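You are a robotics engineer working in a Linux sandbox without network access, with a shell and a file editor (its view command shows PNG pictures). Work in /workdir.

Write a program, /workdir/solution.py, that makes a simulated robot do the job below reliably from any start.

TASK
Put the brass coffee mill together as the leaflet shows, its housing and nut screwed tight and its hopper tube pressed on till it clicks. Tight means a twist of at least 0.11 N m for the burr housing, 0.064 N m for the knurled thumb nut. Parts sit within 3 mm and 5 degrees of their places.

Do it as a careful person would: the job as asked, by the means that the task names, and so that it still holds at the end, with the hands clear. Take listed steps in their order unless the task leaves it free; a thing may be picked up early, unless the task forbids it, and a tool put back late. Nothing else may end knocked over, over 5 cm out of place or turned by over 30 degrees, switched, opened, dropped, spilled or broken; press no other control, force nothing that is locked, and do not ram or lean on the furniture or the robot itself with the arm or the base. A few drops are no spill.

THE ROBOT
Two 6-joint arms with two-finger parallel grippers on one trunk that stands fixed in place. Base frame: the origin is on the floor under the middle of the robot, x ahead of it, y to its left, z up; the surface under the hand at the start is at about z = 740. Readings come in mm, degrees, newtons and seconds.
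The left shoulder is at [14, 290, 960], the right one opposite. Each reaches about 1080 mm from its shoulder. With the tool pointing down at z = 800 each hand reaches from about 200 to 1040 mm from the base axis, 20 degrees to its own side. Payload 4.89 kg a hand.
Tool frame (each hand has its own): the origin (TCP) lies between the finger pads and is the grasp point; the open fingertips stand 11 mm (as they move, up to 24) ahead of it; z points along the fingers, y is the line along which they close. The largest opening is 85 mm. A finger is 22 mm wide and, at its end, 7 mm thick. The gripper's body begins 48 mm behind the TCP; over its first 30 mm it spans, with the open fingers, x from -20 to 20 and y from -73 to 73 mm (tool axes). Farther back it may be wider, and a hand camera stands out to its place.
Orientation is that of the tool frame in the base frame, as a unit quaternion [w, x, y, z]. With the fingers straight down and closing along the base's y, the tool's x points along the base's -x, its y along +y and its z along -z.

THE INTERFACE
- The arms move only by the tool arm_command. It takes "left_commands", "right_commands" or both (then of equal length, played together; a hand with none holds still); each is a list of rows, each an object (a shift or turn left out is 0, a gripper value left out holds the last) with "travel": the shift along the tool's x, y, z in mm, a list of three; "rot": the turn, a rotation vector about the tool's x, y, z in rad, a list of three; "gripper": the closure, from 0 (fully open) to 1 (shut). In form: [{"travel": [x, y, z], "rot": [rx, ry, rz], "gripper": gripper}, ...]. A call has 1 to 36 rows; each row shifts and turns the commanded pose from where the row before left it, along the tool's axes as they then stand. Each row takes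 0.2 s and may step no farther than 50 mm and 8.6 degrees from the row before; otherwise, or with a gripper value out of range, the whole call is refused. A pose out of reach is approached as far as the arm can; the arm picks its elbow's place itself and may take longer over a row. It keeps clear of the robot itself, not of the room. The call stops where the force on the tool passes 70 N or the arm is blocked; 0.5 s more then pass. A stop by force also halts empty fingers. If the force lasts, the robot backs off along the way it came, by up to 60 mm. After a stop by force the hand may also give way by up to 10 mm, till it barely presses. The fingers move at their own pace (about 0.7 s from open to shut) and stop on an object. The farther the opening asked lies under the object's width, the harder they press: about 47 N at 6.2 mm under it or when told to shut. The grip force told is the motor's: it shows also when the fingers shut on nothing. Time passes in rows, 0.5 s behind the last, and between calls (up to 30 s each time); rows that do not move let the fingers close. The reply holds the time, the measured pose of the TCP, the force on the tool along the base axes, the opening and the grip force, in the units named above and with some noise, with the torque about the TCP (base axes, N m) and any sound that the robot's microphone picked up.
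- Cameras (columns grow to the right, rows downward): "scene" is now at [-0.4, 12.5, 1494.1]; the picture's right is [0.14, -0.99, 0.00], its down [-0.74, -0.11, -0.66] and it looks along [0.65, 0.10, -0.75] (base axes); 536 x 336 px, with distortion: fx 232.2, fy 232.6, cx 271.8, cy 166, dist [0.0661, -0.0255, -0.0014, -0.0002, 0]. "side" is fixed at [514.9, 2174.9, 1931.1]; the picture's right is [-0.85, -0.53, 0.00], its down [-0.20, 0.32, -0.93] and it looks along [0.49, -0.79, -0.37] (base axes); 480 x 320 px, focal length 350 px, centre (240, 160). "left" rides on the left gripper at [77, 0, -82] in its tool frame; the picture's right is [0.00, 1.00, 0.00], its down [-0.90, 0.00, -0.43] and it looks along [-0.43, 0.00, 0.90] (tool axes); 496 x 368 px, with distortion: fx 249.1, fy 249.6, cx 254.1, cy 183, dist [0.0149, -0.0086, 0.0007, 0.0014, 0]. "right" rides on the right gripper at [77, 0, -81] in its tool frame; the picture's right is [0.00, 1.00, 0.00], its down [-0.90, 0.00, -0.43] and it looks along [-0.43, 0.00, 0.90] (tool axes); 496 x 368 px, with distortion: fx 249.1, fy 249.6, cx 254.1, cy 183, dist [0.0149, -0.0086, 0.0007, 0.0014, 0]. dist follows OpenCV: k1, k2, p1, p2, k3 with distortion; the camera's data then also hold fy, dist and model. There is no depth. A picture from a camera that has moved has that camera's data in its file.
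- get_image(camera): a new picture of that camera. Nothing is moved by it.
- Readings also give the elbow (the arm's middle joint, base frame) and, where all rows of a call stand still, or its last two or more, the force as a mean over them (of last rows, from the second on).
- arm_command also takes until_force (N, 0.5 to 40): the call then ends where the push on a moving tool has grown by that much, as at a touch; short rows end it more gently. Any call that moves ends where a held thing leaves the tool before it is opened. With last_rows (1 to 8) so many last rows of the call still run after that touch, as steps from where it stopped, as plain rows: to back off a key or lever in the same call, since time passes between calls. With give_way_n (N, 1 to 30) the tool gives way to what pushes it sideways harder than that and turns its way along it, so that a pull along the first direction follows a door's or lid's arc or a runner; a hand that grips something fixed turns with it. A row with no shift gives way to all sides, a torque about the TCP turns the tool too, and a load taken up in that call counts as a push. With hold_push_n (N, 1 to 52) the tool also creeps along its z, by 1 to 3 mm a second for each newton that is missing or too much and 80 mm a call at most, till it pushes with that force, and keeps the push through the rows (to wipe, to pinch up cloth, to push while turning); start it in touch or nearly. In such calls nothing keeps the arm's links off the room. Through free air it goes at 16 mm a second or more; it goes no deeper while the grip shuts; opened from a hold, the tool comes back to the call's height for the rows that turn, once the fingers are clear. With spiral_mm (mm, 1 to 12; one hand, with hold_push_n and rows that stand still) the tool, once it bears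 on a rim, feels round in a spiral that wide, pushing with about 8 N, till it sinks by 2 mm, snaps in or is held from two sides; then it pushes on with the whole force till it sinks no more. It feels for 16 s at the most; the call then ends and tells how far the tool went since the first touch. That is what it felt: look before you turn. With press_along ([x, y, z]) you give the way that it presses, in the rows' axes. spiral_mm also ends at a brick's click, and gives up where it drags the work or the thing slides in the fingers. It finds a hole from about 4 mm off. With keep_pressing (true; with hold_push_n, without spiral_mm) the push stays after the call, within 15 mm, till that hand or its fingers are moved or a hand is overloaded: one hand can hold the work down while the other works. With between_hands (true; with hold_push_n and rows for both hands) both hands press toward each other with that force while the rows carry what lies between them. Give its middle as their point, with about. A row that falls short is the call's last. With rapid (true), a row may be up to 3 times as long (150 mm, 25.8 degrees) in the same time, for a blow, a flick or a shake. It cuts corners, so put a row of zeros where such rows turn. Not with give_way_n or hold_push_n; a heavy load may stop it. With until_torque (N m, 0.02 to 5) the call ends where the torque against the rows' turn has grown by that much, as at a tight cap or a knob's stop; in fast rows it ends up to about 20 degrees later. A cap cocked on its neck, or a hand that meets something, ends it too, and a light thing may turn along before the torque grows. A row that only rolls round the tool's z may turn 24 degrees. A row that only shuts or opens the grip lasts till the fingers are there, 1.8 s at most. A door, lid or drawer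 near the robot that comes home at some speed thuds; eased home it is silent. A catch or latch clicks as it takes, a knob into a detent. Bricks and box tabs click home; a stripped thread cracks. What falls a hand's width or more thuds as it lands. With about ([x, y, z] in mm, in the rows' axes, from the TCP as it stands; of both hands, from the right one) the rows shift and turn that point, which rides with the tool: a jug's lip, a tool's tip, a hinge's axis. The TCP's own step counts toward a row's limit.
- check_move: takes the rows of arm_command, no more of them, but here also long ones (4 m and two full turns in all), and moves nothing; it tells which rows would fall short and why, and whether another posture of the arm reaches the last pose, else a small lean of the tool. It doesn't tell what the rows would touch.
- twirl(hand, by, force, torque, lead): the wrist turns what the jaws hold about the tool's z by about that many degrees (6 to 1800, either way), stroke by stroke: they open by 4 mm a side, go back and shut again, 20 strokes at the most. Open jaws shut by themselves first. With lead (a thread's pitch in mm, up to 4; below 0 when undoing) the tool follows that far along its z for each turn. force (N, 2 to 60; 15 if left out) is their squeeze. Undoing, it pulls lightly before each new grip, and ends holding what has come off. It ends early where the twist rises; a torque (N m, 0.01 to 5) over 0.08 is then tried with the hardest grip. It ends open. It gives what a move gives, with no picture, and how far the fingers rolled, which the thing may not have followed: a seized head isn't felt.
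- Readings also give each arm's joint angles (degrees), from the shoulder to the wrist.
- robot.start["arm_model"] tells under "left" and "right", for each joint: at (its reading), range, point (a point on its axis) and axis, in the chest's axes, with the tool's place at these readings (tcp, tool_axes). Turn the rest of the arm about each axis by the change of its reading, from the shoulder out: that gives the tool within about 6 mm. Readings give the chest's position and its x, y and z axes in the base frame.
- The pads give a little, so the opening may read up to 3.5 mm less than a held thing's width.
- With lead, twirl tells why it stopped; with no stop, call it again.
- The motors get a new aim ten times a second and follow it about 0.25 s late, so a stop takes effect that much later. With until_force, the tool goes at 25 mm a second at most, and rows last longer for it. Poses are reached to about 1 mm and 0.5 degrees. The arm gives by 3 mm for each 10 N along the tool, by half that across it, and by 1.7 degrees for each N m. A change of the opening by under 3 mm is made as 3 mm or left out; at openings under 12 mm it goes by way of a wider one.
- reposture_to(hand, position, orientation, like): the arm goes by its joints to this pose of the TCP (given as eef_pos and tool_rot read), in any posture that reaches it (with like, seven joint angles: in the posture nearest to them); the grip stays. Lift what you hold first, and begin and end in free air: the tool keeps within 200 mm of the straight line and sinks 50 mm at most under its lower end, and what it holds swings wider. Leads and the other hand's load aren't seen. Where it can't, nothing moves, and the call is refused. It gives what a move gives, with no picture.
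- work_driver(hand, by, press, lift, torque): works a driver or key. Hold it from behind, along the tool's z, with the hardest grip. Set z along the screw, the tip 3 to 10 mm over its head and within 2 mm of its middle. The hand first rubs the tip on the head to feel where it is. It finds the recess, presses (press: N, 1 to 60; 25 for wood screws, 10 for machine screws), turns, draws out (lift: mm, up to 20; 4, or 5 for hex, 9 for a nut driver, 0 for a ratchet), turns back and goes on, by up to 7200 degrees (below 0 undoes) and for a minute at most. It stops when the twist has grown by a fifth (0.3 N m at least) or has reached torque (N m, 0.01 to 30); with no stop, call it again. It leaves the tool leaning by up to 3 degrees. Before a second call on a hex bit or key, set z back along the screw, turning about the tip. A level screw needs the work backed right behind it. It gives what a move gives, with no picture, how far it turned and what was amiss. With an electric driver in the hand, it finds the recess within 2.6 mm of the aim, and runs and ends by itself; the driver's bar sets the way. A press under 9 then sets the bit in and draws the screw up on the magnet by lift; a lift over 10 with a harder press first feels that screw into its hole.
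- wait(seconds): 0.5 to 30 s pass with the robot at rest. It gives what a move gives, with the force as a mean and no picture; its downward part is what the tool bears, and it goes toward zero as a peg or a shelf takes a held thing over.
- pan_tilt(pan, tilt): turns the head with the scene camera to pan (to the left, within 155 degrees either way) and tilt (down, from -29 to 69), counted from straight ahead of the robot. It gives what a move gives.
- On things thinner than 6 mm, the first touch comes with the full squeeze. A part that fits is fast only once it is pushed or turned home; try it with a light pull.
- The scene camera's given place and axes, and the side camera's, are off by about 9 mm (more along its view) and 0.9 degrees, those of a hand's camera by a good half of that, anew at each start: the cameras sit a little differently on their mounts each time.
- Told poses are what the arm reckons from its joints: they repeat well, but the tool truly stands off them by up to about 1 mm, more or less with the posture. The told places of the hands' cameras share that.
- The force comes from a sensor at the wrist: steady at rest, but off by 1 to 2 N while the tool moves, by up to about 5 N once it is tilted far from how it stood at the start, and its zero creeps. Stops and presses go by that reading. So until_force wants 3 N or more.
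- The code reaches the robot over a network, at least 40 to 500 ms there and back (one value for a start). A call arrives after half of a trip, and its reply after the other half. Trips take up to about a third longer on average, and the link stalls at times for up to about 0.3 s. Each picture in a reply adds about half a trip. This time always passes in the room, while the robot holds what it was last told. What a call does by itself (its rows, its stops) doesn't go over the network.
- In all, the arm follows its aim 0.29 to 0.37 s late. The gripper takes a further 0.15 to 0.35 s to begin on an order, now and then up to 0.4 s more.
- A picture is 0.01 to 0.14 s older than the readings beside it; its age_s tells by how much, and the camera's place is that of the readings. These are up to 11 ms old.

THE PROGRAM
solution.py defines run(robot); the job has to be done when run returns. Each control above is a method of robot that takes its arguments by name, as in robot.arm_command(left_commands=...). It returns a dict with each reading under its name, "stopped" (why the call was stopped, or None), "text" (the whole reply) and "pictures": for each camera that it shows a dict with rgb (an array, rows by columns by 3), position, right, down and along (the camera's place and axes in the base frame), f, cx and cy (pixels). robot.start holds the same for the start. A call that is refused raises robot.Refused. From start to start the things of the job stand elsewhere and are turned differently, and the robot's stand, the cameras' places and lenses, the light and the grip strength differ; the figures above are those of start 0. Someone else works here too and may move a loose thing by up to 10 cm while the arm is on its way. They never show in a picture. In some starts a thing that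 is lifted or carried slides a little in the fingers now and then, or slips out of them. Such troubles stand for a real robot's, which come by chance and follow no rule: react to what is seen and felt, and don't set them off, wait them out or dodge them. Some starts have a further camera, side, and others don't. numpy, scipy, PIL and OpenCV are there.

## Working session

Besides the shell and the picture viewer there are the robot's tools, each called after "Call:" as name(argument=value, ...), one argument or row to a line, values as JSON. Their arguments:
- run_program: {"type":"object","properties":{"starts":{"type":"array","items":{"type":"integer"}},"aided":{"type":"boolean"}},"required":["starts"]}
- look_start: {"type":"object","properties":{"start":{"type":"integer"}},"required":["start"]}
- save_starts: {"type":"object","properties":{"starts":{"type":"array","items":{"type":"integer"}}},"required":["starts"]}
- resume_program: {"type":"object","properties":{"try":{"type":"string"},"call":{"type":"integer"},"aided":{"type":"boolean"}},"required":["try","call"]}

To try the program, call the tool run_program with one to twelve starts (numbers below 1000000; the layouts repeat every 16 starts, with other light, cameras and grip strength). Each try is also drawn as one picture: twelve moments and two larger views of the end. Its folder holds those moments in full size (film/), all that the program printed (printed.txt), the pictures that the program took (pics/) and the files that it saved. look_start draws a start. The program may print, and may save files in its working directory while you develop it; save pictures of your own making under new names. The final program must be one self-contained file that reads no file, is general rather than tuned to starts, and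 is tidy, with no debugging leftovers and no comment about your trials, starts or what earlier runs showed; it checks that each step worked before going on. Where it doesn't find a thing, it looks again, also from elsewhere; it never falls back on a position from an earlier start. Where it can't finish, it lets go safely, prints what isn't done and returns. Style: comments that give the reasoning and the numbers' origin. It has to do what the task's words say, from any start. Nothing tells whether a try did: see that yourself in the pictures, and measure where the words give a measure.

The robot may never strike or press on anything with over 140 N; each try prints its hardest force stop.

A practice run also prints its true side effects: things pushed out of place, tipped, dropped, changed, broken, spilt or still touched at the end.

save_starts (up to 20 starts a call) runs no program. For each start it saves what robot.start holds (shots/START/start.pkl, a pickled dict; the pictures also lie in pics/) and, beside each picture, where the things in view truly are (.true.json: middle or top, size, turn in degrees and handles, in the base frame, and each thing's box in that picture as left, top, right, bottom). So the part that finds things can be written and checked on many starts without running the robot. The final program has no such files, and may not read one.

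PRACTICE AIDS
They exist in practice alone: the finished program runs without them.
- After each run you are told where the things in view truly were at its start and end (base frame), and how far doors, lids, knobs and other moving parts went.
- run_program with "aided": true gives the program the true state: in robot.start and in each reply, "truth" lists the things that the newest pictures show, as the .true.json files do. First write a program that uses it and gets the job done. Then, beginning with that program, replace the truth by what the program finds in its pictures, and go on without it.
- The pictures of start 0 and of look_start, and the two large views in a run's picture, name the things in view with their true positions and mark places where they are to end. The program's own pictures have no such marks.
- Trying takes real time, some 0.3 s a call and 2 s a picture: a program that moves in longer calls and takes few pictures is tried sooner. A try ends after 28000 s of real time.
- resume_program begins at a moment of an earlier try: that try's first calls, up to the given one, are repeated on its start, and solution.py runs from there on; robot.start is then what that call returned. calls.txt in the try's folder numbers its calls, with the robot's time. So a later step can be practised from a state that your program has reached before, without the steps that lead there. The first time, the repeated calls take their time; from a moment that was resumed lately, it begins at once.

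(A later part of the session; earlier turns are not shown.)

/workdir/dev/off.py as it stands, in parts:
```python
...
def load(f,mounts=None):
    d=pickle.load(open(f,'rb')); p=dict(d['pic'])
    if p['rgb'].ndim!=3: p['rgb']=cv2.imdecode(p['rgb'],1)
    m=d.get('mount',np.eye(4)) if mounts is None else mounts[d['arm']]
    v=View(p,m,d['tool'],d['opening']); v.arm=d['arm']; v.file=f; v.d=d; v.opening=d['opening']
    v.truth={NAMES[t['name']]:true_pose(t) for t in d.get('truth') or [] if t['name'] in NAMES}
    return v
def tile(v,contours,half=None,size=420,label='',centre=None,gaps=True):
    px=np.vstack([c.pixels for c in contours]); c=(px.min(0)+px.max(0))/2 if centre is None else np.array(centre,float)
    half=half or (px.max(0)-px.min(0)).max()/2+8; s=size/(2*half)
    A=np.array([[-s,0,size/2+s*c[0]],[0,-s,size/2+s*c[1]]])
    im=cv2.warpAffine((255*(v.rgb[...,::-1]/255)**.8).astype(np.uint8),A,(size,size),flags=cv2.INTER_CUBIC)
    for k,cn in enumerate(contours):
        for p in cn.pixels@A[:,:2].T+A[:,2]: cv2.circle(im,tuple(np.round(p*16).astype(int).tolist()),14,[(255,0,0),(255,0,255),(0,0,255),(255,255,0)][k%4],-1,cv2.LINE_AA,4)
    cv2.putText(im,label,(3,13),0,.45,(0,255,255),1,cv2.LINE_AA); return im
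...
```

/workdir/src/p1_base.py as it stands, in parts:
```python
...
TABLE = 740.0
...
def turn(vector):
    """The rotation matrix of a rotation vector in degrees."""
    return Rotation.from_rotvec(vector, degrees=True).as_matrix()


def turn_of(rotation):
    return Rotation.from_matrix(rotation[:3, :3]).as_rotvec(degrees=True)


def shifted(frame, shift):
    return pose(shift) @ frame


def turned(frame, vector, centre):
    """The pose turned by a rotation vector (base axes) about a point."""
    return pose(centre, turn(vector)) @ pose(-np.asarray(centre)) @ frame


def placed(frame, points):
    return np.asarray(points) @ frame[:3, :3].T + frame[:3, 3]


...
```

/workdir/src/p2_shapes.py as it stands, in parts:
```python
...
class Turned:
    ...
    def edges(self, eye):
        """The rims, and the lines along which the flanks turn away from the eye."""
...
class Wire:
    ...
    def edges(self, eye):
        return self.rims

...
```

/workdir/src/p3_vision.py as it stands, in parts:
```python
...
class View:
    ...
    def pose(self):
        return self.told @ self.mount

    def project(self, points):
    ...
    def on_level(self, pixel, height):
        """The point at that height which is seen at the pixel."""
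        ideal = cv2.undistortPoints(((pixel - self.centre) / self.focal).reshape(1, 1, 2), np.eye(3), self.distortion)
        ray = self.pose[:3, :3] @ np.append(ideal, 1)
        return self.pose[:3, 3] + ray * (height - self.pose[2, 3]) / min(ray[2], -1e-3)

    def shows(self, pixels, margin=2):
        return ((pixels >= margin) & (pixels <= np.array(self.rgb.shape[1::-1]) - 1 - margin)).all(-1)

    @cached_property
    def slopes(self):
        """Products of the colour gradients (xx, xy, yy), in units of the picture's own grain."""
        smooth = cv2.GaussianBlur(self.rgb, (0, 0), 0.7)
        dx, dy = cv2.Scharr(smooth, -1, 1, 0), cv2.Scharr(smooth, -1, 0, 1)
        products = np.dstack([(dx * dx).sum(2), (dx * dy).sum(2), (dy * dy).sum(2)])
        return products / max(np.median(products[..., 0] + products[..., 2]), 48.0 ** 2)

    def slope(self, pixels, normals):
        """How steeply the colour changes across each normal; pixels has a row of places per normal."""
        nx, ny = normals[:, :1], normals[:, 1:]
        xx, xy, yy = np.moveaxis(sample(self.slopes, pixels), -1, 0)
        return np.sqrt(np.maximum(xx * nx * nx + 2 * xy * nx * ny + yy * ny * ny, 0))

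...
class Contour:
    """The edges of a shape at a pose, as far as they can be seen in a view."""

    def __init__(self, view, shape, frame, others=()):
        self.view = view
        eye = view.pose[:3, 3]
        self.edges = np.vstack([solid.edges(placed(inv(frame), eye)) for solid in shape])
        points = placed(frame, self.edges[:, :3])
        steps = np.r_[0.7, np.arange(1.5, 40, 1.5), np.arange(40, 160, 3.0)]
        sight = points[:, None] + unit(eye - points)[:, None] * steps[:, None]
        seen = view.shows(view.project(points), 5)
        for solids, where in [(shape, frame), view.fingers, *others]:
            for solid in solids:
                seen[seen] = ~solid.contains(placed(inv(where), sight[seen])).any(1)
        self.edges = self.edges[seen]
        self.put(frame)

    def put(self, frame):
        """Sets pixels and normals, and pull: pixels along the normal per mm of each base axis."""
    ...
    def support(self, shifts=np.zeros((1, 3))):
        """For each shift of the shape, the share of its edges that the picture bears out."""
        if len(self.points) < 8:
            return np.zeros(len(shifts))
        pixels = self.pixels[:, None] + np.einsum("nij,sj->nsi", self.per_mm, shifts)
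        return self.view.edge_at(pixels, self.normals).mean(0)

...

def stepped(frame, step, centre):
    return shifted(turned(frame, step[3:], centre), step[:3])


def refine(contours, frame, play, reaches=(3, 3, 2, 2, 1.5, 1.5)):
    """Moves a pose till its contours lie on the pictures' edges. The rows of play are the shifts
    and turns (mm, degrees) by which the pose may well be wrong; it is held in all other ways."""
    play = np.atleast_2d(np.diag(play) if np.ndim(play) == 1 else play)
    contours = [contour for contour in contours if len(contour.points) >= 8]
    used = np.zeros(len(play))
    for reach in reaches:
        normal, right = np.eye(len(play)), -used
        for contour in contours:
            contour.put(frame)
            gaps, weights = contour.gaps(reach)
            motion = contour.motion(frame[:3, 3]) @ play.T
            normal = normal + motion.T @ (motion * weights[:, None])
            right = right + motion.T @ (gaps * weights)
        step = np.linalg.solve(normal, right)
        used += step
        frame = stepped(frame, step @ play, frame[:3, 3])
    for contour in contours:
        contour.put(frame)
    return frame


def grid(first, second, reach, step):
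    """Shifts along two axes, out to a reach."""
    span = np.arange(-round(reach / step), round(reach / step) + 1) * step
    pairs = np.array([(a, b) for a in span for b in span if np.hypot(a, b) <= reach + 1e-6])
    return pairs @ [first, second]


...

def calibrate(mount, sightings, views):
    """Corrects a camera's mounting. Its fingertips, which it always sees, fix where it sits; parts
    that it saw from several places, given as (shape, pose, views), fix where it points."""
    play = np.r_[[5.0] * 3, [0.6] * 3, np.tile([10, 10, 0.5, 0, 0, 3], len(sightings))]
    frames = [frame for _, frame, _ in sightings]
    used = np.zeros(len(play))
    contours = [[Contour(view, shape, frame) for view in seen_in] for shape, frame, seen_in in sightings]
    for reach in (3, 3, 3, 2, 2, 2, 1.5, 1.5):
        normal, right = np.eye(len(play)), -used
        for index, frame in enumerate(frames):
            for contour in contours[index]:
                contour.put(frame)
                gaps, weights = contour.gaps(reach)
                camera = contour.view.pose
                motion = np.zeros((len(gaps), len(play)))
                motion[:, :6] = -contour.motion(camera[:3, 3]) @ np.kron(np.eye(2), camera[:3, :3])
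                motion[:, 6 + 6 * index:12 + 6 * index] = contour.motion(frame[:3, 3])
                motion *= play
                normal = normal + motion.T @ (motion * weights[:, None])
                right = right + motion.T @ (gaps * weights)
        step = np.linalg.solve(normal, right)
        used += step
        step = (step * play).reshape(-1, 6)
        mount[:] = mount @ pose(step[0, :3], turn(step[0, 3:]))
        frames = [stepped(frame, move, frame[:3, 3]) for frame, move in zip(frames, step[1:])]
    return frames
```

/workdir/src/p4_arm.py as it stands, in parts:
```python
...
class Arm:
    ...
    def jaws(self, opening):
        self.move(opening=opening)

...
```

View /tmp/m.png

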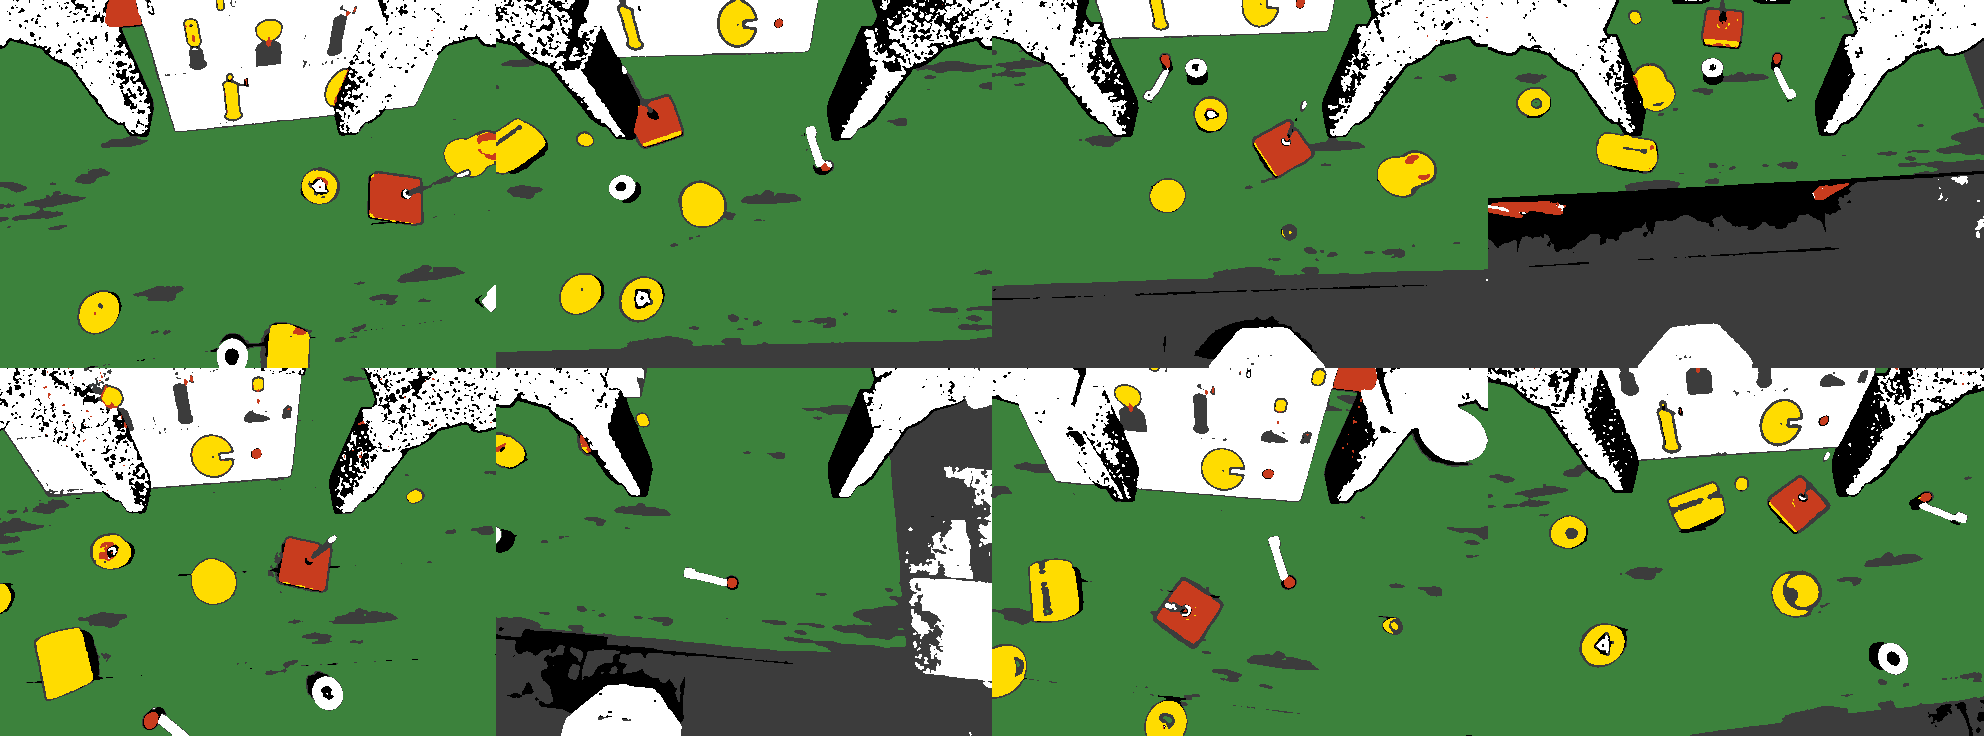

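```bash
cd /workdir; python3 - <<'E'
s=open('src/p3_vision.py').read()
a=s.index('def calibrate(')
s=s[:a]+'''def calibrate(views, parts):
    """Corrects the mounting of the camera that took these views, with open jaws. The fingertips
    fix where it sits; parts (name: pose) that it saw from several places fix where it points."""
    mount = views[0].mount
    bodies = [(None, [Contour(view, PAD_EDGES, view.tool, bare=True) for view in views])]
    for name, frame in parts.items():
        bodies.append((frame, [Contour(view, SHAPES[name], frame) for view in views]))
    play = np.r_[[5.0] * 3, [0.5 if parts else 0.05] * 3, np.tile([10, 10, 0.5, 0, 0, 5], len(parts))]
    used = np.zeros(len(play))
    for reach in (3, 3, 3, 2, 2, 2, 1.5, 1.5):
        normal, right = np.eye(len(play)), -used
        for index, (frame, contours) in enumerate(bodies):
            for contour in filter(len, contours):
                contour.put(frame if index else contour.view.tool)
                gaps, weights = contour.gaps(reach)
                camera = contour.view.pose
                motion = np.zeros((len(gaps), len(play)))
                if index:
                    motion[:, 6 * index:6 * index + 6] = contour.motion(frame[:3, 3])
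                else:
                    weights /= len(views)    # the fingers show the same thing in every view
                motion[:, :6] = -contour.motion(camera[:3, 3]) @ np.kron(np.eye(2), camera[:3, :3])
                motion *= play
                normal = normal + motion.T @ (motion * weights[:, None])
                right = right + motion.T @ (gaps * weights)
        step = np.linalg.solve(normal, right)
        used += step
        steps = (step * play).reshape(-1, 6)
        mount[:] = mount @ pose(steps[0, :3], turn(steps[0, 3:]))
        bodies[1:] = [(stepped(frame, step), contours) for (frame, contours), step in zip(bodies[1:], steps[1:])]


def calibrate_roughly(views):
    """A first correction of the mounting, which may be off by some 10 mm, from the fingertips alone."""
    shifts = np.vstack([grid(X, Y, 12, 0.6) + depth * Z for depth in np.arange(-12, 12.1, 1.5)])
    support = sum(Contour(view, PAD_EDGES, view.tool, bare=True).support(shifts @ view.pose[:3, :3].T)
                  for view in views[:3])
    views[0].mount[:] = views[0].mount @ pose(-shifts[support.argmax()])
    calibrate(views, {})


# ------------------------------------------------------------------- finding parts by colour

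def colour_masks(view):
    """Where the picture shows table, brass, wood, steel and dark things. Hues are taken relative
    to the table's, the greenest large surface, so the light and the camera's cast drop out."""
    smooth = cv2.GaussianBlur(view.rgb, (0, 0), 0.9) + 8
    light = smooth[..., 1]
    red, yellow = np.log(smooth[..., 0] / light), np.log(light / smooth[..., 2])
    lit = light > 0.5 * np.percentile(light, 70)
    table = lit & (red <= np.percentile(red[lit], 15))
    for _ in range(3):
        red, yellow = red - np.median(red[table]), yellow - np.median(yellow[table])
        table = lit & (abs(red) < 0.07) & (abs(yellow) < 0.12)
    near = cv2.GaussianBlur(np.dstack([light * table, table]), (0, 0), 20)
    shade = light * (near[..., 1] + 1e-4) / (near[..., 0] + 1e-4 * np.median(light[table]))
    brass = ((yellow > 0.35) & (yellow > 0.9 * red)) | ((shade > 1.25) & (yellow > 0.06))
    wood = (red > 0.36) & ~brass
    steel = (yellow < -0.09) & (red - yellow > 0.2) & (shade > 0.4) & ~wood
    return {"table": table, "brass": brass, "wood": wood, "steel": steel, "dark": (shade < 0.55) & ~brass}


class Blob:
    """A patch of foreign colour, with its holes filled."""

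    def __init__(self, view, border):
        self.view = view
        left, top, width, height = cv2.boundingRect(border)
        margin = max(width, height)
        self.corner = np.maximum([left - margin, top - margin], 0)
        window = np.s_[self.corner[1]:top + height + margin, self.corner[0]:left + width + margin]
        mask = cv2.fillPoly(np.zeros(view.rgb[window].shape[:2], np.uint8), [border - self.corner])
        around = cv2.dilate(mask, np.ones((13, 13), np.uint8)) > cv2.dilate(mask, np.ones((7, 7), np.uint8))
        self.mask = mask > 0
        self.middle = np.argwhere(self.mask).mean(0)[::-1] + self.corner
        self.share = {stuff: found[window][self.mask].mean() for stuff, found in view.colours.items()}
        self.on_table = view.shows(border[:, 0]).all() and view.colours["table"][window][around].mean() > 0.35

    def outline(self, name, frame):
        mask = np.zeros(self.mask.shape, np.uint8)
        for hull in (hull for solid in SHAPES[name] for hull in solid.hulls):
            pixels = np.round(8 * (self.view.project(placed(frame, hull)) - self.corner)).astype(np.int32)
            cv2.fillConvexPoly(mask, cv2.convexHull(pixels), 1, shift=3)
        return mask > 0

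    def match(self, name, rotation):
        """How well the part, resting on the table like that, covers the blob (0 to 1), and where."""
        frame = resting(name, rotation, (0, 0))
        middle = placed(frame, MIDDLE[name])
        target = self.view.on_level(self.middle, middle[2])
        frame = shifted(frame, target - middle)
        drawn = np.argwhere(self.outline(name, frame))
        if len(drawn):
            frame = shifted(frame, target - self.view.on_level(drawn.mean(0)[::-1] + self.corner, middle[2]))
        drawn = self.outline(name, frame)
        return (drawn & self.mask).sum() / (drawn | self.mask).sum(), frame[:3, 3]


def blobs_in(view):
    masks = view.colours
    for mask in (masks["brass"] | masks["wood"], masks["steel"] | masks["dark"] | masks["wood"]):
        mask = cv2.morphologyEx(mask.astype(np.uint8), cv2.MORPH_CLOSE, np.ones((3, 3), np.uint8))
        mask = cv2.morphologyEx(mask, cv2.MORPH_OPEN, cv2.getStructuringElement(cv2.MORPH_ELLIPSE, (5, 5)))
        for border in cv2.findContours(mask, cv2.RETR_EXTERNAL, cv2.CHAIN_APPROX_SIMPLE)[0]:
            if 40 < cv2.contourArea(border) < 20000:
                blob = Blob(view, border)
                if blob.on_table:
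                    yield blob


def resting(name, rotation, place):
    """The pose of a part that lies on the table, turned like that, with its middle over a place."""
    middle = rotation @ MIDDLE[name]
    return pose([place[0] - middle[0], place[1] - middle[1], TABLE - (CORNERS[name] @ rotation[2]).min()], rotation)


def resting_turns(name, fallen):
    """The ways a part may lie: as it was laid out, or in any way if it has fallen."""
    yaws = [turn(yaw * Z) for yaw in range(0, 360, 15)]
    if name == "block":
        return yaws[:6]
    if name == "crank":
        return [yaw @ turn(roll * X) for roll in ((0, -90, 90) if fallen else (0,)) for yaw in yaws]
    side = turn({"cup": 100, "spindle": 95}.get(name, 90) * Y)    # a wide foot tips the axis down
    lying = [yaw @ side for yaw in yaws]
    if fallen:
        return lying if name == "spindle" else [np.eye(3), turn(180 * X)] + lying
    return lying + [np.eye(3)] if name == "tube" else [np.eye(3)]


def detect(views, names, known, fallen=False):
    """Rough poses of the named parts on the table, away from the known ones (name: pose)."""
    things = []
    for view in views:
        for blob in blobs_in(view):
            if any((blob.outline(name, frame) & blob.mask).sum() > 0.5 * blob.mask.sum()
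                   for name, frame in known.items()):
                continue
            stuff = max(("brass", "wood", "steel"), key=blob.share.get)
            place = view.on_level(blob.middle, TABLE + 15)
            same = [thing for thing in things if thing[0] == stuff and norm(thing[1] - place) < 28]
            if same:
                same[0][2].append(blob)
            else:
                things.append((stuff, place, [blob]))
    merits, frames = np.zeros((len(names), len(things))), {}
    for row, name in enumerate(names):
        for column, (stuff, _, blobs) in enumerate(things):
            if stuff != ("brass" if name in BRASS else "wood" if name == "block" else "steel"):
                continue
            for rotation in resting_turns(name, fallen):
                covers, places = map(np.array, zip(*(blob.match(name, rotation) for blob in blobs)))
                place = np.median(places, 0)
                # A shape of the wrong height also shows in that the views disagree about its place.
                merit = (covers - 0.02 * norm(places - place, axis=1)).sum() / (len(blobs) + 0.2)
                if merit > merits[row, column]:
                    merits[row, column], frames[row, column] = merit, pose(place, rotation)
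    DEBUG.append((merits,things))
    return {names[row]: frames[row, column] for row, column in zip(*linear_sum_assignment(-merits))
            if merits[row, column] > 0.42}

DEBUG=[]
'''
s=s.replace('''def stepped(frame, step, centre):
    return shifted(turned(frame, step[3:], centre), step[:3])''','''def stepped(frame, step):
    return shifted(turned(frame, step[3:], frame[:3, 3]), step[:3])''').replace("stepped(frame, step @ play, frame[:3, 3])","stepped(frame, step @ play)")
s=s.replace("frame, others=()):\n        self.view = view","frame, others=(), bare=False):\n        self.view = view")
s=s.replace("in [(shape, frame), view.fingers, *others]:","in [] if bare else [(shape, frame), view.fingers, *others]:")
s=s.replace("""        self.edges = self.edges[seen]
        self.put(frame)
""","""        self.edges = self.edges[seen & (seen.sum() >= 8)]    # fewer points than that tell nothing
        self.put(frame)

    def __len__(self):
        return len(self.edges)
""").replace("        if len(self.points) < 8:\n","        if not len(self):\n").replace("[contour for contour in contours if len(contour.points) >= 8]","list(filter(len, contours))")
s=s.replace("""    @cached_property
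    def slopes""","""    @cached_property
    def colours(self):
        return colour_masks(self)

    @cached_property
    def slopes""")
open('src/p3_vision.py','w').write(s)
E
cat > dev/m5.py <<'E'
exec(open('dev/off.py').read())
import time
names=['cup','housing','lid','tube','nut','ring','crank','block']
for d in ['runs/025_start12']+sorted(glob.glob('runs/026*')):
    M={'left':np.eye(4),'right':np.eye(4)}
    V=[load(f,M) for f in sorted(glob.glob(d+'/v*survey.pkl'))]
    tr={}; [tr.update(v.truth) for v in V]; tr['block']=shifted(tr['spindle'],-5*Z)
    t=time.time()
    for a in M: calibrate_roughly([v for v in V if v.arm==a])
    t1=time.time()
    F=detect([v for v in V if (v.rgb.min(2)>250).mean()<.04],names,{}); t2=time.time()
    err=lambda F:' '.join(f"{n} {norm(placed(F[n],MIDDLE[n])-placed(tr[n],MIDDLE[n])):.1f}" if n in F else n+' MISSING' for n in names)
    m,th=DEBUG[-1]
    print(d,err(F),len(th),'things')
    print('    margins',' '.join(f"{n} {np.sort(m[i])[-1]:.2f}/{np.sort(m[i])[-2]:.2f}({len(th[m[i].argmax()][2])})" for i,n in enumerate(names)))
    for a in M: calibrate([v for v in V if v.arm==a],F)
    print('   ',*[f'{M[a][:3,3]} {turn_of(M[a])}' for a in M],np.array([t1-t,t2-t1,time.time()-t2]))
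E
python3 dev/m5.py
```

```text
Traceback (most recent call last):
  File "/workdir/dev/m5.py", line 11, in <module>
    F=detect([v for v in V if (v.rgb.min(2)>250).mean()<.04],names,{}); t2=time.time()
  File "/workdir/src/p3_vision.py", line 308, in detect
    for blob in blobs_in(view):
                ~~~~~~~~^^^^^^
  File "/workdir/src/p3_vision.py", line 279, in blobs_in
    blob = Blob(view, border)
  File "/workdir/src/p3_vision.py", line 245, in __init__
    mask = cv2.fillPoly(np.zeros(view.rgb[window].shape[:2], np.uint8), [border - self.corner])
cv2.error: OpenCV(4.12.0) :-1: error: (-5:Bad argument) in function 'fillPoly'
> Overload resolution failed:
>  - fillPoly() missing required argument 'color' (pos 3)
>  - fillPoly() missing required argument 'color' (pos 3)
```

```bash
cd /workdir; sed -i 's/\[border - self.corner\])/[border - self.corner], 1)/' src/p3_vision.py; python3 dev/m5.py
```

```text
runs/025_start12 cup 0.5 housing 2.3 lid 3.9 tube 1.6 nut 2.3 ring 1.3 crank 3.8 block 1.1 15 things
    margins cup 0.86/0.38(5) housing 0.57/0.42(5) lid 0.45/0.43(3) tube 0.61/0.48(6) nut 0.80/0.30(3) ring 0.81/0.16(3) crank 0.66/0.23(4) block 0.67/0.14(6)
    [-4.8   0.62 -4.38] [0.21 0.02 0.55] [1.36 0.25 2.83] [-0.5  -0.43 -0.42] [1.43 0.7  0.78]
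runs/026_start16 cup 2.5 housing 1.3 lid 1.9 tube 2.5 nut 3.3 ring 10.9 crank 2.3 block 3.2 17 things
    margins cup 0.85/0.56(2) housing 0.82/0.68(4) lid 0.89/0.80(4) tube 0.79/0.61(2) nut 0.79/0.28(4) ring 0.58/0.22(4) crank 0.69/0.20(2) block 0.72/0.16(9)
    [1.51 1.51 2.61] [0.23 0.13 0.29] [1.77 1.1  0.89] [0.14 0.03 0.08] [1.44 0.67 0.76]
runs/026_start19 cup 2.7 housing 1.1 lid 0.4 tube 1.3 nut 1.4 ring 2.5 crank 8.1 block 2.9 15 things
    margins cup 0.65/0.52(5) housing 0.83/0.58(4) lid 0.84/0.83(4) tube 0.80/0.35(1) nut 0.71/0.21(5) ring 0.76/0.29(4) crank 0.54/0.25(1) block 0.69/0.24(3)
    [5.93 3.27 8.32] [ 0.07 -0.17 -0.18] [-1.45  3.95  3.9 ] [ 0.1   0.46 -0.3 ] [1.39 0.67 0.79]
runs/026_start21 cup 3.0 housing 2.5 lid 2.2 tube 1.1 nut 1.5 ring 1.7 crank 2.1 block 3.2 12 things
    margins cup 0.85/0.57(4) housing 0.84/0.67(6) lid 0.86/0.76(3) tube 0.87/0.51(3) nut 0.77/0.22(2) ring 0.79/0.17(4) crank 0.58/0.23(3) block 0.78/0.13(7)
    [-0.44  2.21  5.45] [-0.08 -0.16 -0.23] [ 0.9  -3.82  1.74] [0.04 0.07 0.45] [1.37 0.64 0.74]
runs/026_start22 cup 0.5 housing 1.3 lid 1.3 tube 0.5 nut 1.1 ring 1.0 crank 3.1 block 2.2 11 things
    margins cup 0.87/0.50(4) housing 0.81/0.65(4) lid 0.85/0.77(4) tube 0.84/0.52(4) nut 0.68/0.21(4) ring 0.83/0.18(4) crank 0.67/0.21(3) block 0.62/0.07(8)
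    [ 1.75 -1.34  1.79] [-0.16 -0.04  0.18] [ 2.29 -0.43 -8.23] [ 0.2  -0.14  0.21] [1.43 0.7  0.84]
runs/026_start25 cup 2.3 housing 3.9 lid 2.3 tube 2.8 nut 1.8 ring 2.0 crank 1.2 block 1.0 11 things
    margins cup 0.84/0.56(4) housing 0.80/0.65(2) lid 0.85/0.81(2) tube 0.82/0.46(4) nut 0.71/0.24(3) ring 0.85/0.17(6) crank 0.69/0.23(4) block 0.72/0.27(11)
    [  5.17  -0.88 -13.03] [-0.24  0.23  0.37] [ 2.77  1.35 -9.95] [0.32 0.05 0.24] [1.4  0.67 0.67]
runs/026_start30 cup 0.9 housing 0.6 lid 1.1 tube 6.4 nut 2.1 ring 5.3 crank 5.5 block 1.5 11 things
    margins cup 0.76/0.40(2) housing 0.61/0.56(3) lid 0.81/0.58(3) tube 0.59/0.53(2) nut 0.63/0.32(1) ring 0.76/0.18(1) crank 0.54/0.26(1) block 0.75/0.06(2)
    [ 2.41 -0.44 10.08] [ 0.37  0.08 -0.73] [ 0.42 -1.09 -7.55] [-0.12  0.02  0.23] [1.44 0.36 0.77]
runs/026_start31 cup 0.7 housing 1.8 lid 0.8 tube 0.7 nut 2.5 ring 1.0 crank 1.1 block 4.9 15 things
    margins cup 0.74/0.53(5) housing 0.74/0.66(4) lid 0.89/0.69(3) tube 0.83/0.41(4) nut 0.60/0.46(4) ring 0.86/0.21(4) crank 0.73/0.22(3) block 0.77/0.68(1)
    [0.1  5.43 1.08] [ 0.02 -0.16 -0.12] [-0.77  2.87  0.41] [-0.01  0.3  -0.15] [1.39 0.66 0.76]
runs/026_start45 cup 3.4 housing 158.0 lid 2.3 tube 2.4 nut 4.6 ring 2.1 crank 4.3 block 1.8 19 things
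    margins cup 0.66/0.53(6) housing 0.62/0.53(3) lid 0.83/0.40(3) tube 0.79/0.51(2) nut 0.68/0.32(5) ring 0.76/0.19(2) crank 0.70/0.21(2) block 0.59/0.32(7)
    [ 1.02 -0.49 -3.27] [-0.23  0.38  0.06] [ 1.55 -1.83 -3.87] [ 0.44  0.25 -0.44] [1.4  0.61 0.72]
```

```bash
cd /workdir && ls -la . src dev && cat src/p1_base.py src/p2_shapes.py
```

```text
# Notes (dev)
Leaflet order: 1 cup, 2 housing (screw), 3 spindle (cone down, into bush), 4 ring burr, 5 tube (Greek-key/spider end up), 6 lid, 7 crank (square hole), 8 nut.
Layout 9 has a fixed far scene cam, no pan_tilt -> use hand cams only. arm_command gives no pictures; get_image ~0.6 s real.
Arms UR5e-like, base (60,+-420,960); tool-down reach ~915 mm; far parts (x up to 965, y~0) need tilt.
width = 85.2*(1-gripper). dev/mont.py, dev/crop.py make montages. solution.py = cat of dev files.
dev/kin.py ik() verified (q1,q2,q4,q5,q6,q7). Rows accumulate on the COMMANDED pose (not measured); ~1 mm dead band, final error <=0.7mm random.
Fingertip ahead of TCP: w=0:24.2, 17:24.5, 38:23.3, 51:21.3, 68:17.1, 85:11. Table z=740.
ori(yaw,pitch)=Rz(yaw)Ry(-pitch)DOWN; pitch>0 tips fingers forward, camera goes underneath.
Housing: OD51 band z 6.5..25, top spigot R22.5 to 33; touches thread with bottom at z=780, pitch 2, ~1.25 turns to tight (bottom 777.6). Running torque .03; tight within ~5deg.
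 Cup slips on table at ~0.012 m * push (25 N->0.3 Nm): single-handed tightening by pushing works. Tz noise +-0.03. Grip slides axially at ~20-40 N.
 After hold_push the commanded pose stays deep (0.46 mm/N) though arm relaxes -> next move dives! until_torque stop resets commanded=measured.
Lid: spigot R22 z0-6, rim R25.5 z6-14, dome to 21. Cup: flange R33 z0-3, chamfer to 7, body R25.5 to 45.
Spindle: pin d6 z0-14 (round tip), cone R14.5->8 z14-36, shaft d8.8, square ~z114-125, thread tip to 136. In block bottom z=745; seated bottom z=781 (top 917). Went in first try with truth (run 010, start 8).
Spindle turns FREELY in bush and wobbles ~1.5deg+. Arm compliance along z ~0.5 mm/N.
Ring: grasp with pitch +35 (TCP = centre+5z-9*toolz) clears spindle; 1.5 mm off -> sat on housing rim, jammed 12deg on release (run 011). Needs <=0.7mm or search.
 (correction: in 011/012 the fingertips were level with ring bottom and so could hit the housing rim; grip ring higher.) Ring seated z 797..821. Spindle can rest leaning 3deg (run 012).
Tube truth yaw = direction of its TOP (key band) end. Replays (resume) are not exactly identical.
Tube: grasp lying with ori(yaw toward bottom end, +30), upright at pitch -60 (camera on top sees spider). Put hub over (leaning) tip, down till bottom ~824, centre, down; resistance from bottom 804; r['heard']=='snap' at ~25 N; seated 803..878 (run 014). Lying tube's truth yaw is unreliable.
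.:
total 56
drwxr-xr-x  8 agent agent  4096 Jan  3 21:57 .
drwxr-xr-x 22 root  root   4096 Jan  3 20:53 ..
drwxr-xr-x  2 agent agent  4096 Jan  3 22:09 dev
drwxr-xr-x  2 agent agent  4096 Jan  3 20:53 pics
drwxr-xr-x 37 agent agent  4096 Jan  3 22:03 runs
drwxr-xr-x 38 agent agent  4096 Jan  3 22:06 shots
-rw-r--r--  1 agent agent 12486 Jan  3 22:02 solution.py
drwxr-xr-x  2 agent agent  4096 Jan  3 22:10 src
drwxr-xr-x  3 agent agent  4096 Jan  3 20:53 start0

dev:
total 80
drwxr-xr-x 2 agent agent 4096 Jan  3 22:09 .
drwxr-xr-x 8 agent agent 4096 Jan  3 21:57 ..
-rw-r--r-- 1 agent agent  853 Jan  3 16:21 crop.py
-rw-r--r-- 1 agent agent 2971 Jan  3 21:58 d1.py
-rw-r--r-- 1 agent agent  690 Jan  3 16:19 e1.py
-rw-r--r-- 1 agent agent 1467 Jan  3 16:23 e2.py
-rw-r--r-- 1 agent agent  816 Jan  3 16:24 e3.py
-rw-r--r-- 1 agent agent 1129 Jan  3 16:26 e4.py
-rw-r--r-- 1 agent agent  827 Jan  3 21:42 e5.py
-rw-r--r-- 1 agent agent 1143 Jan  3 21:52 e6.py
-rw-r--r-- 1 agent agent  837 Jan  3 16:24 kin.py
-rw-r--r-- 1 agent agent 3580 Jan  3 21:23 lib0.py
-rw-r--r-- 1 agent agent 1613 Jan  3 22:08 m1.py
-rw-r--r-- 1 agent agent 2253 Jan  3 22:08 m2.py
-rw-r--r-- 1 agent agent 1051 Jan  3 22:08 m3.py
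-rw-r--r-- 1 agent agent 1108 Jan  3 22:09 m4.py
-rw-r--r-- 1 agent agent 1045 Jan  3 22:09 m5.py
-rw-r--r-- 1 agent agent  731 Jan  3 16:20 mont.py
-rw-r--r-- 1 agent agent 2254 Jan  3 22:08 off.py
-rw-r--r-- 1 agent agent  974 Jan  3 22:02 pk.py

src:
total 48
drwxr-xr-x 2 agent agent  4096 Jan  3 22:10 .
drwxr-xr-x 8 agent agent  4096 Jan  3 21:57 ..
-rw-r--r-- 1 agent agent  2797 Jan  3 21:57 p1_base.py
-rw-r--r-- 1 agent agent  6175 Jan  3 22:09 p2_shapes.py
-rw-r--r-- 1 agent agent 17253 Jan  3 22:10 p3_vision.py
-rw-r--r-- 1 agent agent  6707 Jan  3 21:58 p4_arm.py
"""Assembles the brass coffee mill in the order of its leaflet.

Cup, burr housing (screwed), spindle, ring burr, hopper tube (pressed till it clicks), lid,
crank, thumb nut (screwed).

All seeing is done with the two hand cameras. Colour blobs tell roughly where the parts lie;
the edges of small geometric models, fitted to close pictures, then tell exactly where a part is
on the table, in the fingers or on the mill. Every part is lowered under a force guard, and the
height at which it comes to rest tells whether it went in.

Units are mm, degrees, N and N m. A pose is a 4 x 4 matrix in the base frame. A part's own frame
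has its origin in the middle of its underside and z along its axis, up as it sits in the mill.
"""
from functools import cached_property

import cv2
import numpy as np
from numpy.linalg import inv, norm
from scipy.optimize import linear_sum_assignment
from scipy.spatial.transform import Rotation

TABLE = 740.0
X, Y, Z = np.eye(3)


class Trouble(Exception):
    """A step did not work out; the message says why."""


# ---------------------------------------------------------------------------------- geometry

def pose(position=(0, 0, 0), rotation=np.eye(3)):
    matrix = np.eye(4)
    matrix[:3, :3], matrix[:3, 3] = rotation, position
    return matrix


def turn(vector):
    """The rotation matrix of a rotation vector in degrees."""
    return Rotation.from_rotvec(vector, degrees=True).as_matrix()


def turn_of(rotation):
    return Rotation.from_matrix(rotation[:3, :3]).as_rotvec(degrees=True)


def shifted(frame, shift):
    return pose(shift) @ frame


def turned(frame, vector, centre):
    """The pose turned by a rotation vector (base axes) about a point."""
    return pose(centre, turn(vector)) @ pose(-np.asarray(centre)) @ frame


def placed(frame, points):
    return np.asarray(points) @ frame[:3, :3].T + frame[:3, 3]


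def between(start, goal, share):
    rotation = start[:3, :3] @ turn(share * turn_of(inv(start) @ goal))
    return pose(start[:3, 3] + share * (goal[:3, 3] - start[:3, 3]), rotation)


def unit(vectors):
    return vectors / (norm(vectors, axis=-1, keepdims=True) + 1e-12)


def heading(vector):
    return np.degrees(np.arctan2(vector[1], vector[0]))


def direction(degrees):
    return turn(degrees * Z)[:, 0]


def wrapped(angle, period=360.0):
    return (angle + period / 2) % period - period / 2


def tilt(frame):
    return np.degrees(np.arccos(np.clip(frame[2, 2], -1, 1)))


def attitude(yaw, pitch):
    """Tool axes with the fingers closing level: pointing down, then tipped by pitch towards the
    heading yaw. A negative pitch swings the camera up, over the fingertips."""
    return turn(yaw * Z) @ turn(-pitch * Y) @ np.diag([-1.0, 1.0, -1.0])


def yaw_of(tool):
    return heading(tool[:3, 1]) - 90


# ------------------------------------------------------------------------------------ shapes

EDGE_SPACING = 1.5


def circle(radius, height, count):
    angles = np.linspace(0, 2 * np.pi, count, endpoint=False)
    return np.c_[radius * np.cos(angles), radius * np.sin(angles), np.full(count, height)]


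def straight_edge(start, end):
    """Points along a straight edge, its corners left out, each with the edge's direction."""
    count = max(2, int(norm(end - start) / EDGE_SPACING))
    points = start + np.outer((np.arange(count) + 1) / (count + 1), end - start)
    return np.c_[points, np.tile(unit(end - start), (count, 1))]


class Turned:
    """A solid of revolution. Its outline lists (radius, height), up the outside and down the inside."""
    CELL = 0.2

    def __init__(self, outline, offset=0.0):
        self.outline, self.offset = np.array(outline, float), offset * X
        self.sides = list(zip(self.outline, np.roll(self.outline, -1, 0)))
        self.hulls = [np.vstack([circle(*low, 20), circle(*high, 20)]) + self.offset
                      for low, high in self.sides if high[1] > low[1]]
        ways = unit(np.roll(self.outline, -1, 0) - self.outline)
        sharp = (ways * np.roll(ways, 1, 0)).sum(1) < np.cos(np.radians(25))
        rims = np.vstack([circle(r, z, max(20, int(2 * np.pi * r / EDGE_SPACING)))
                          for r, z in self.outline[sharp] if r > 0])
        self.rims = np.c_[rims + self.offset, unit(np.cross(Z, rims))]
        cells = np.round(self.outline / self.CELL).astype(np.int32)
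        self.section = cv2.fillPoly(np.zeros(cells.max(0)[::-1] + 3, np.uint8), [cells], 1)
        self.section = cv2.erode(self.section, np.ones((3, 3), np.uint8)) > 0

    def edges(self, eye):
        """The rims, and the lines along which the flanks turn away from the eye."""
        eye, edges = eye - self.offset, [self.rims]
        for (r0, z0), (r1, z1) in self.sides:
            if z1 - z0 < 2:
                continue
            cosine = (r0 + (eye[2] - z0) * (r1 - r0) / (z1 - z0)) / (norm(eye[:2]) + 1e-9)
            for sign in (-1, 1) if abs(cosine) < 1 else ():
                out = direction(heading(eye) + sign * np.degrees(np.arccos(cosine)))
                edges.append(straight_edge(self.offset + r0 * out + z0 * Z, self.offset + r1 * out + z1 * Z))
        return np.vstack(edges)

    def contains(self, points):
        column = np.round(norm((points - self.offset)[..., :2], axis=-1) / self.CELL).astype(int)
        row = np.round(points[..., 2] / self.CELL).astype(int)
        rows, columns = self.section.shape
        return (row > 0) & self.section[np.clip(row, 0, rows - 1), np.minimum(column, columns - 1)]


class Wire:
    """Bare straight edges, given as pairs of ends."""
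    hulls = ()

    def __init__(self, *pairs):
        self.rims = np.vstack([straight_edge(*np.array(pair, float)) for pair in pairs])

    def edges(self, eye):
        return self.rims

    def contains(self, points):
        return np.zeros(points.shape[:-1], bool)


class Box(Wire):
    def __init__(self, x, y, z):
        corners = np.array([(a, b, c) for a in x for b in y for c in z], float)
        super().__init__(*[(a, b) for i, a in enumerate(corners) for b in corners[:i] if (a != b).sum() == 1])
        self.hulls, self.low, self.high = [corners], corners.min(0), corners.max(0)

    def contains(self, points):
        return ((points > self.low + 0.1) & (points < self.high - 0.1)).all(-1)


def fingertip(opening):
    """How far the fingertips stand ahead of the TCP; the linkage draws them back as they open."""
    return np.interp(opening, [0, 17, 38, 51, 68, 85], [24.2, 24.5, 23.3, 21.3, 17.1, 11.0])


def finger_shape(opening):
    """Pads, their backs and the links behind them: what the fingers hide from the camera."""
    tip, side = fingertip(opening), opening / 2
    boxes = [(11, 0, 7, 38, 0), (8, 7, 14, 42, 4), (14, 1, 22, 75, 39), (19, 22, 60, 75, 52)]
    return [Box((-half, half), (sign * (side + inner), sign * (side + outer)), (tip - back, tip - front))
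            for half, inner, outer, back, front in boxes for sign in (-1, 1)]


# The edges of the wide open pads that the camera sees against the table (tool frame).
PAD_EDGES = [Wire(*[np.array(pair) * [1, sign, 1] for sign in (-1, 1) for pair in (
    [(10.3, 43, 8.5), (10.3, 48.5, 8.5)], [(-11, 42.6, -25), (-11, 42.6, 4)],
    [(-6, 42.6, 10.8), (6, 42.6, 10.8)], [(11, 49, 0), (11, 49, 6)])])]

# The parts' sizes were measured by triangulation in close pictures.
KNOB_REACH = 68.5
SQUARE_HOLE = [(3.3 * a, 3.3 * b, 14) for a, b in ((1, 1), (-1, 1), (-1, -1), (1, -1), (1, 1))]
SHAPES = {
    "cup": [Turned([(0, 0), (33, 0), (33, 3), (25.4, 6.9), (25.5, 45), (22.6, 45), (22.6, 2), (0, 2)])],
    "housing": [Turned([(17, 0), (22.3, 0), (22.3, 8), (25.2, 8), (25.5, 25), (22.5, 25), (22.5, 33),
                        (20.4, 33), (20.4, 19), (17, 19)]),
                Turned([(3.3, 3), (6.5, 3), (6.5, 15), (4.3, 15)])],
    "spindle": [Turned([(0, 0), (3, 1), (3, 14), (14.2, 14), (7.5, 36), (4.4, 36), (4.4, 112), (0, 112)]),
                Box((-3.1, 3.1), (-3.1, 3.1), (112, 123)),
                Turned([(0, 123), (2.9, 123), (2.9, 135), (2.1, 136), (0, 136)])],
    "ring": [Turned([(15.5, 0), (20, 0), (19.9, 24), (10.8, 24)])],
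    "tube": [Turned([(23, 0), (25.4, 0), (25.5, 75), (22.8, 75)])],
    "lid": [Turned([(19, 0), (22, 0), (22, 6), (25.5, 6), (25.5, 14), (16, 18.5), (4.7, 21), (4.7, 15), (19, 10)])],
    "crank": [Box((-8, 8), (-8, 8), (0, 14)), Wire(*zip(SQUARE_HOLE, SQUARE_HOLE[1:])),
              Box((8, 76), (-6, 6), (0, 3)),
              Turned([(0, 3), (7, 3), (9.5, 12), (9.5, 27), (6, 32), (0, 32)], KNOB_REACH)],
    "nut": [Turned([(3, 0), (9.5, 0), (9.4, 13), (3, 13)])],
    "block": [Box((-35, 35), (-35, 35), (0, 19))],
}
CORNERS = {name: np.vstack([hull for solid in shape for hull in solid.hulls]) for name, shape in SHAPES.items()}
MIDDLE = {name: (corners.min(0) + corners.max(0)) / 2 for name, corners in CORNERS.items()}
HEIGHT = {name: corners[:, 2].max() for name, corners in CORNERS.items()}
BRASS = ("cup", "housing", "tube", "lid", "nut")
```

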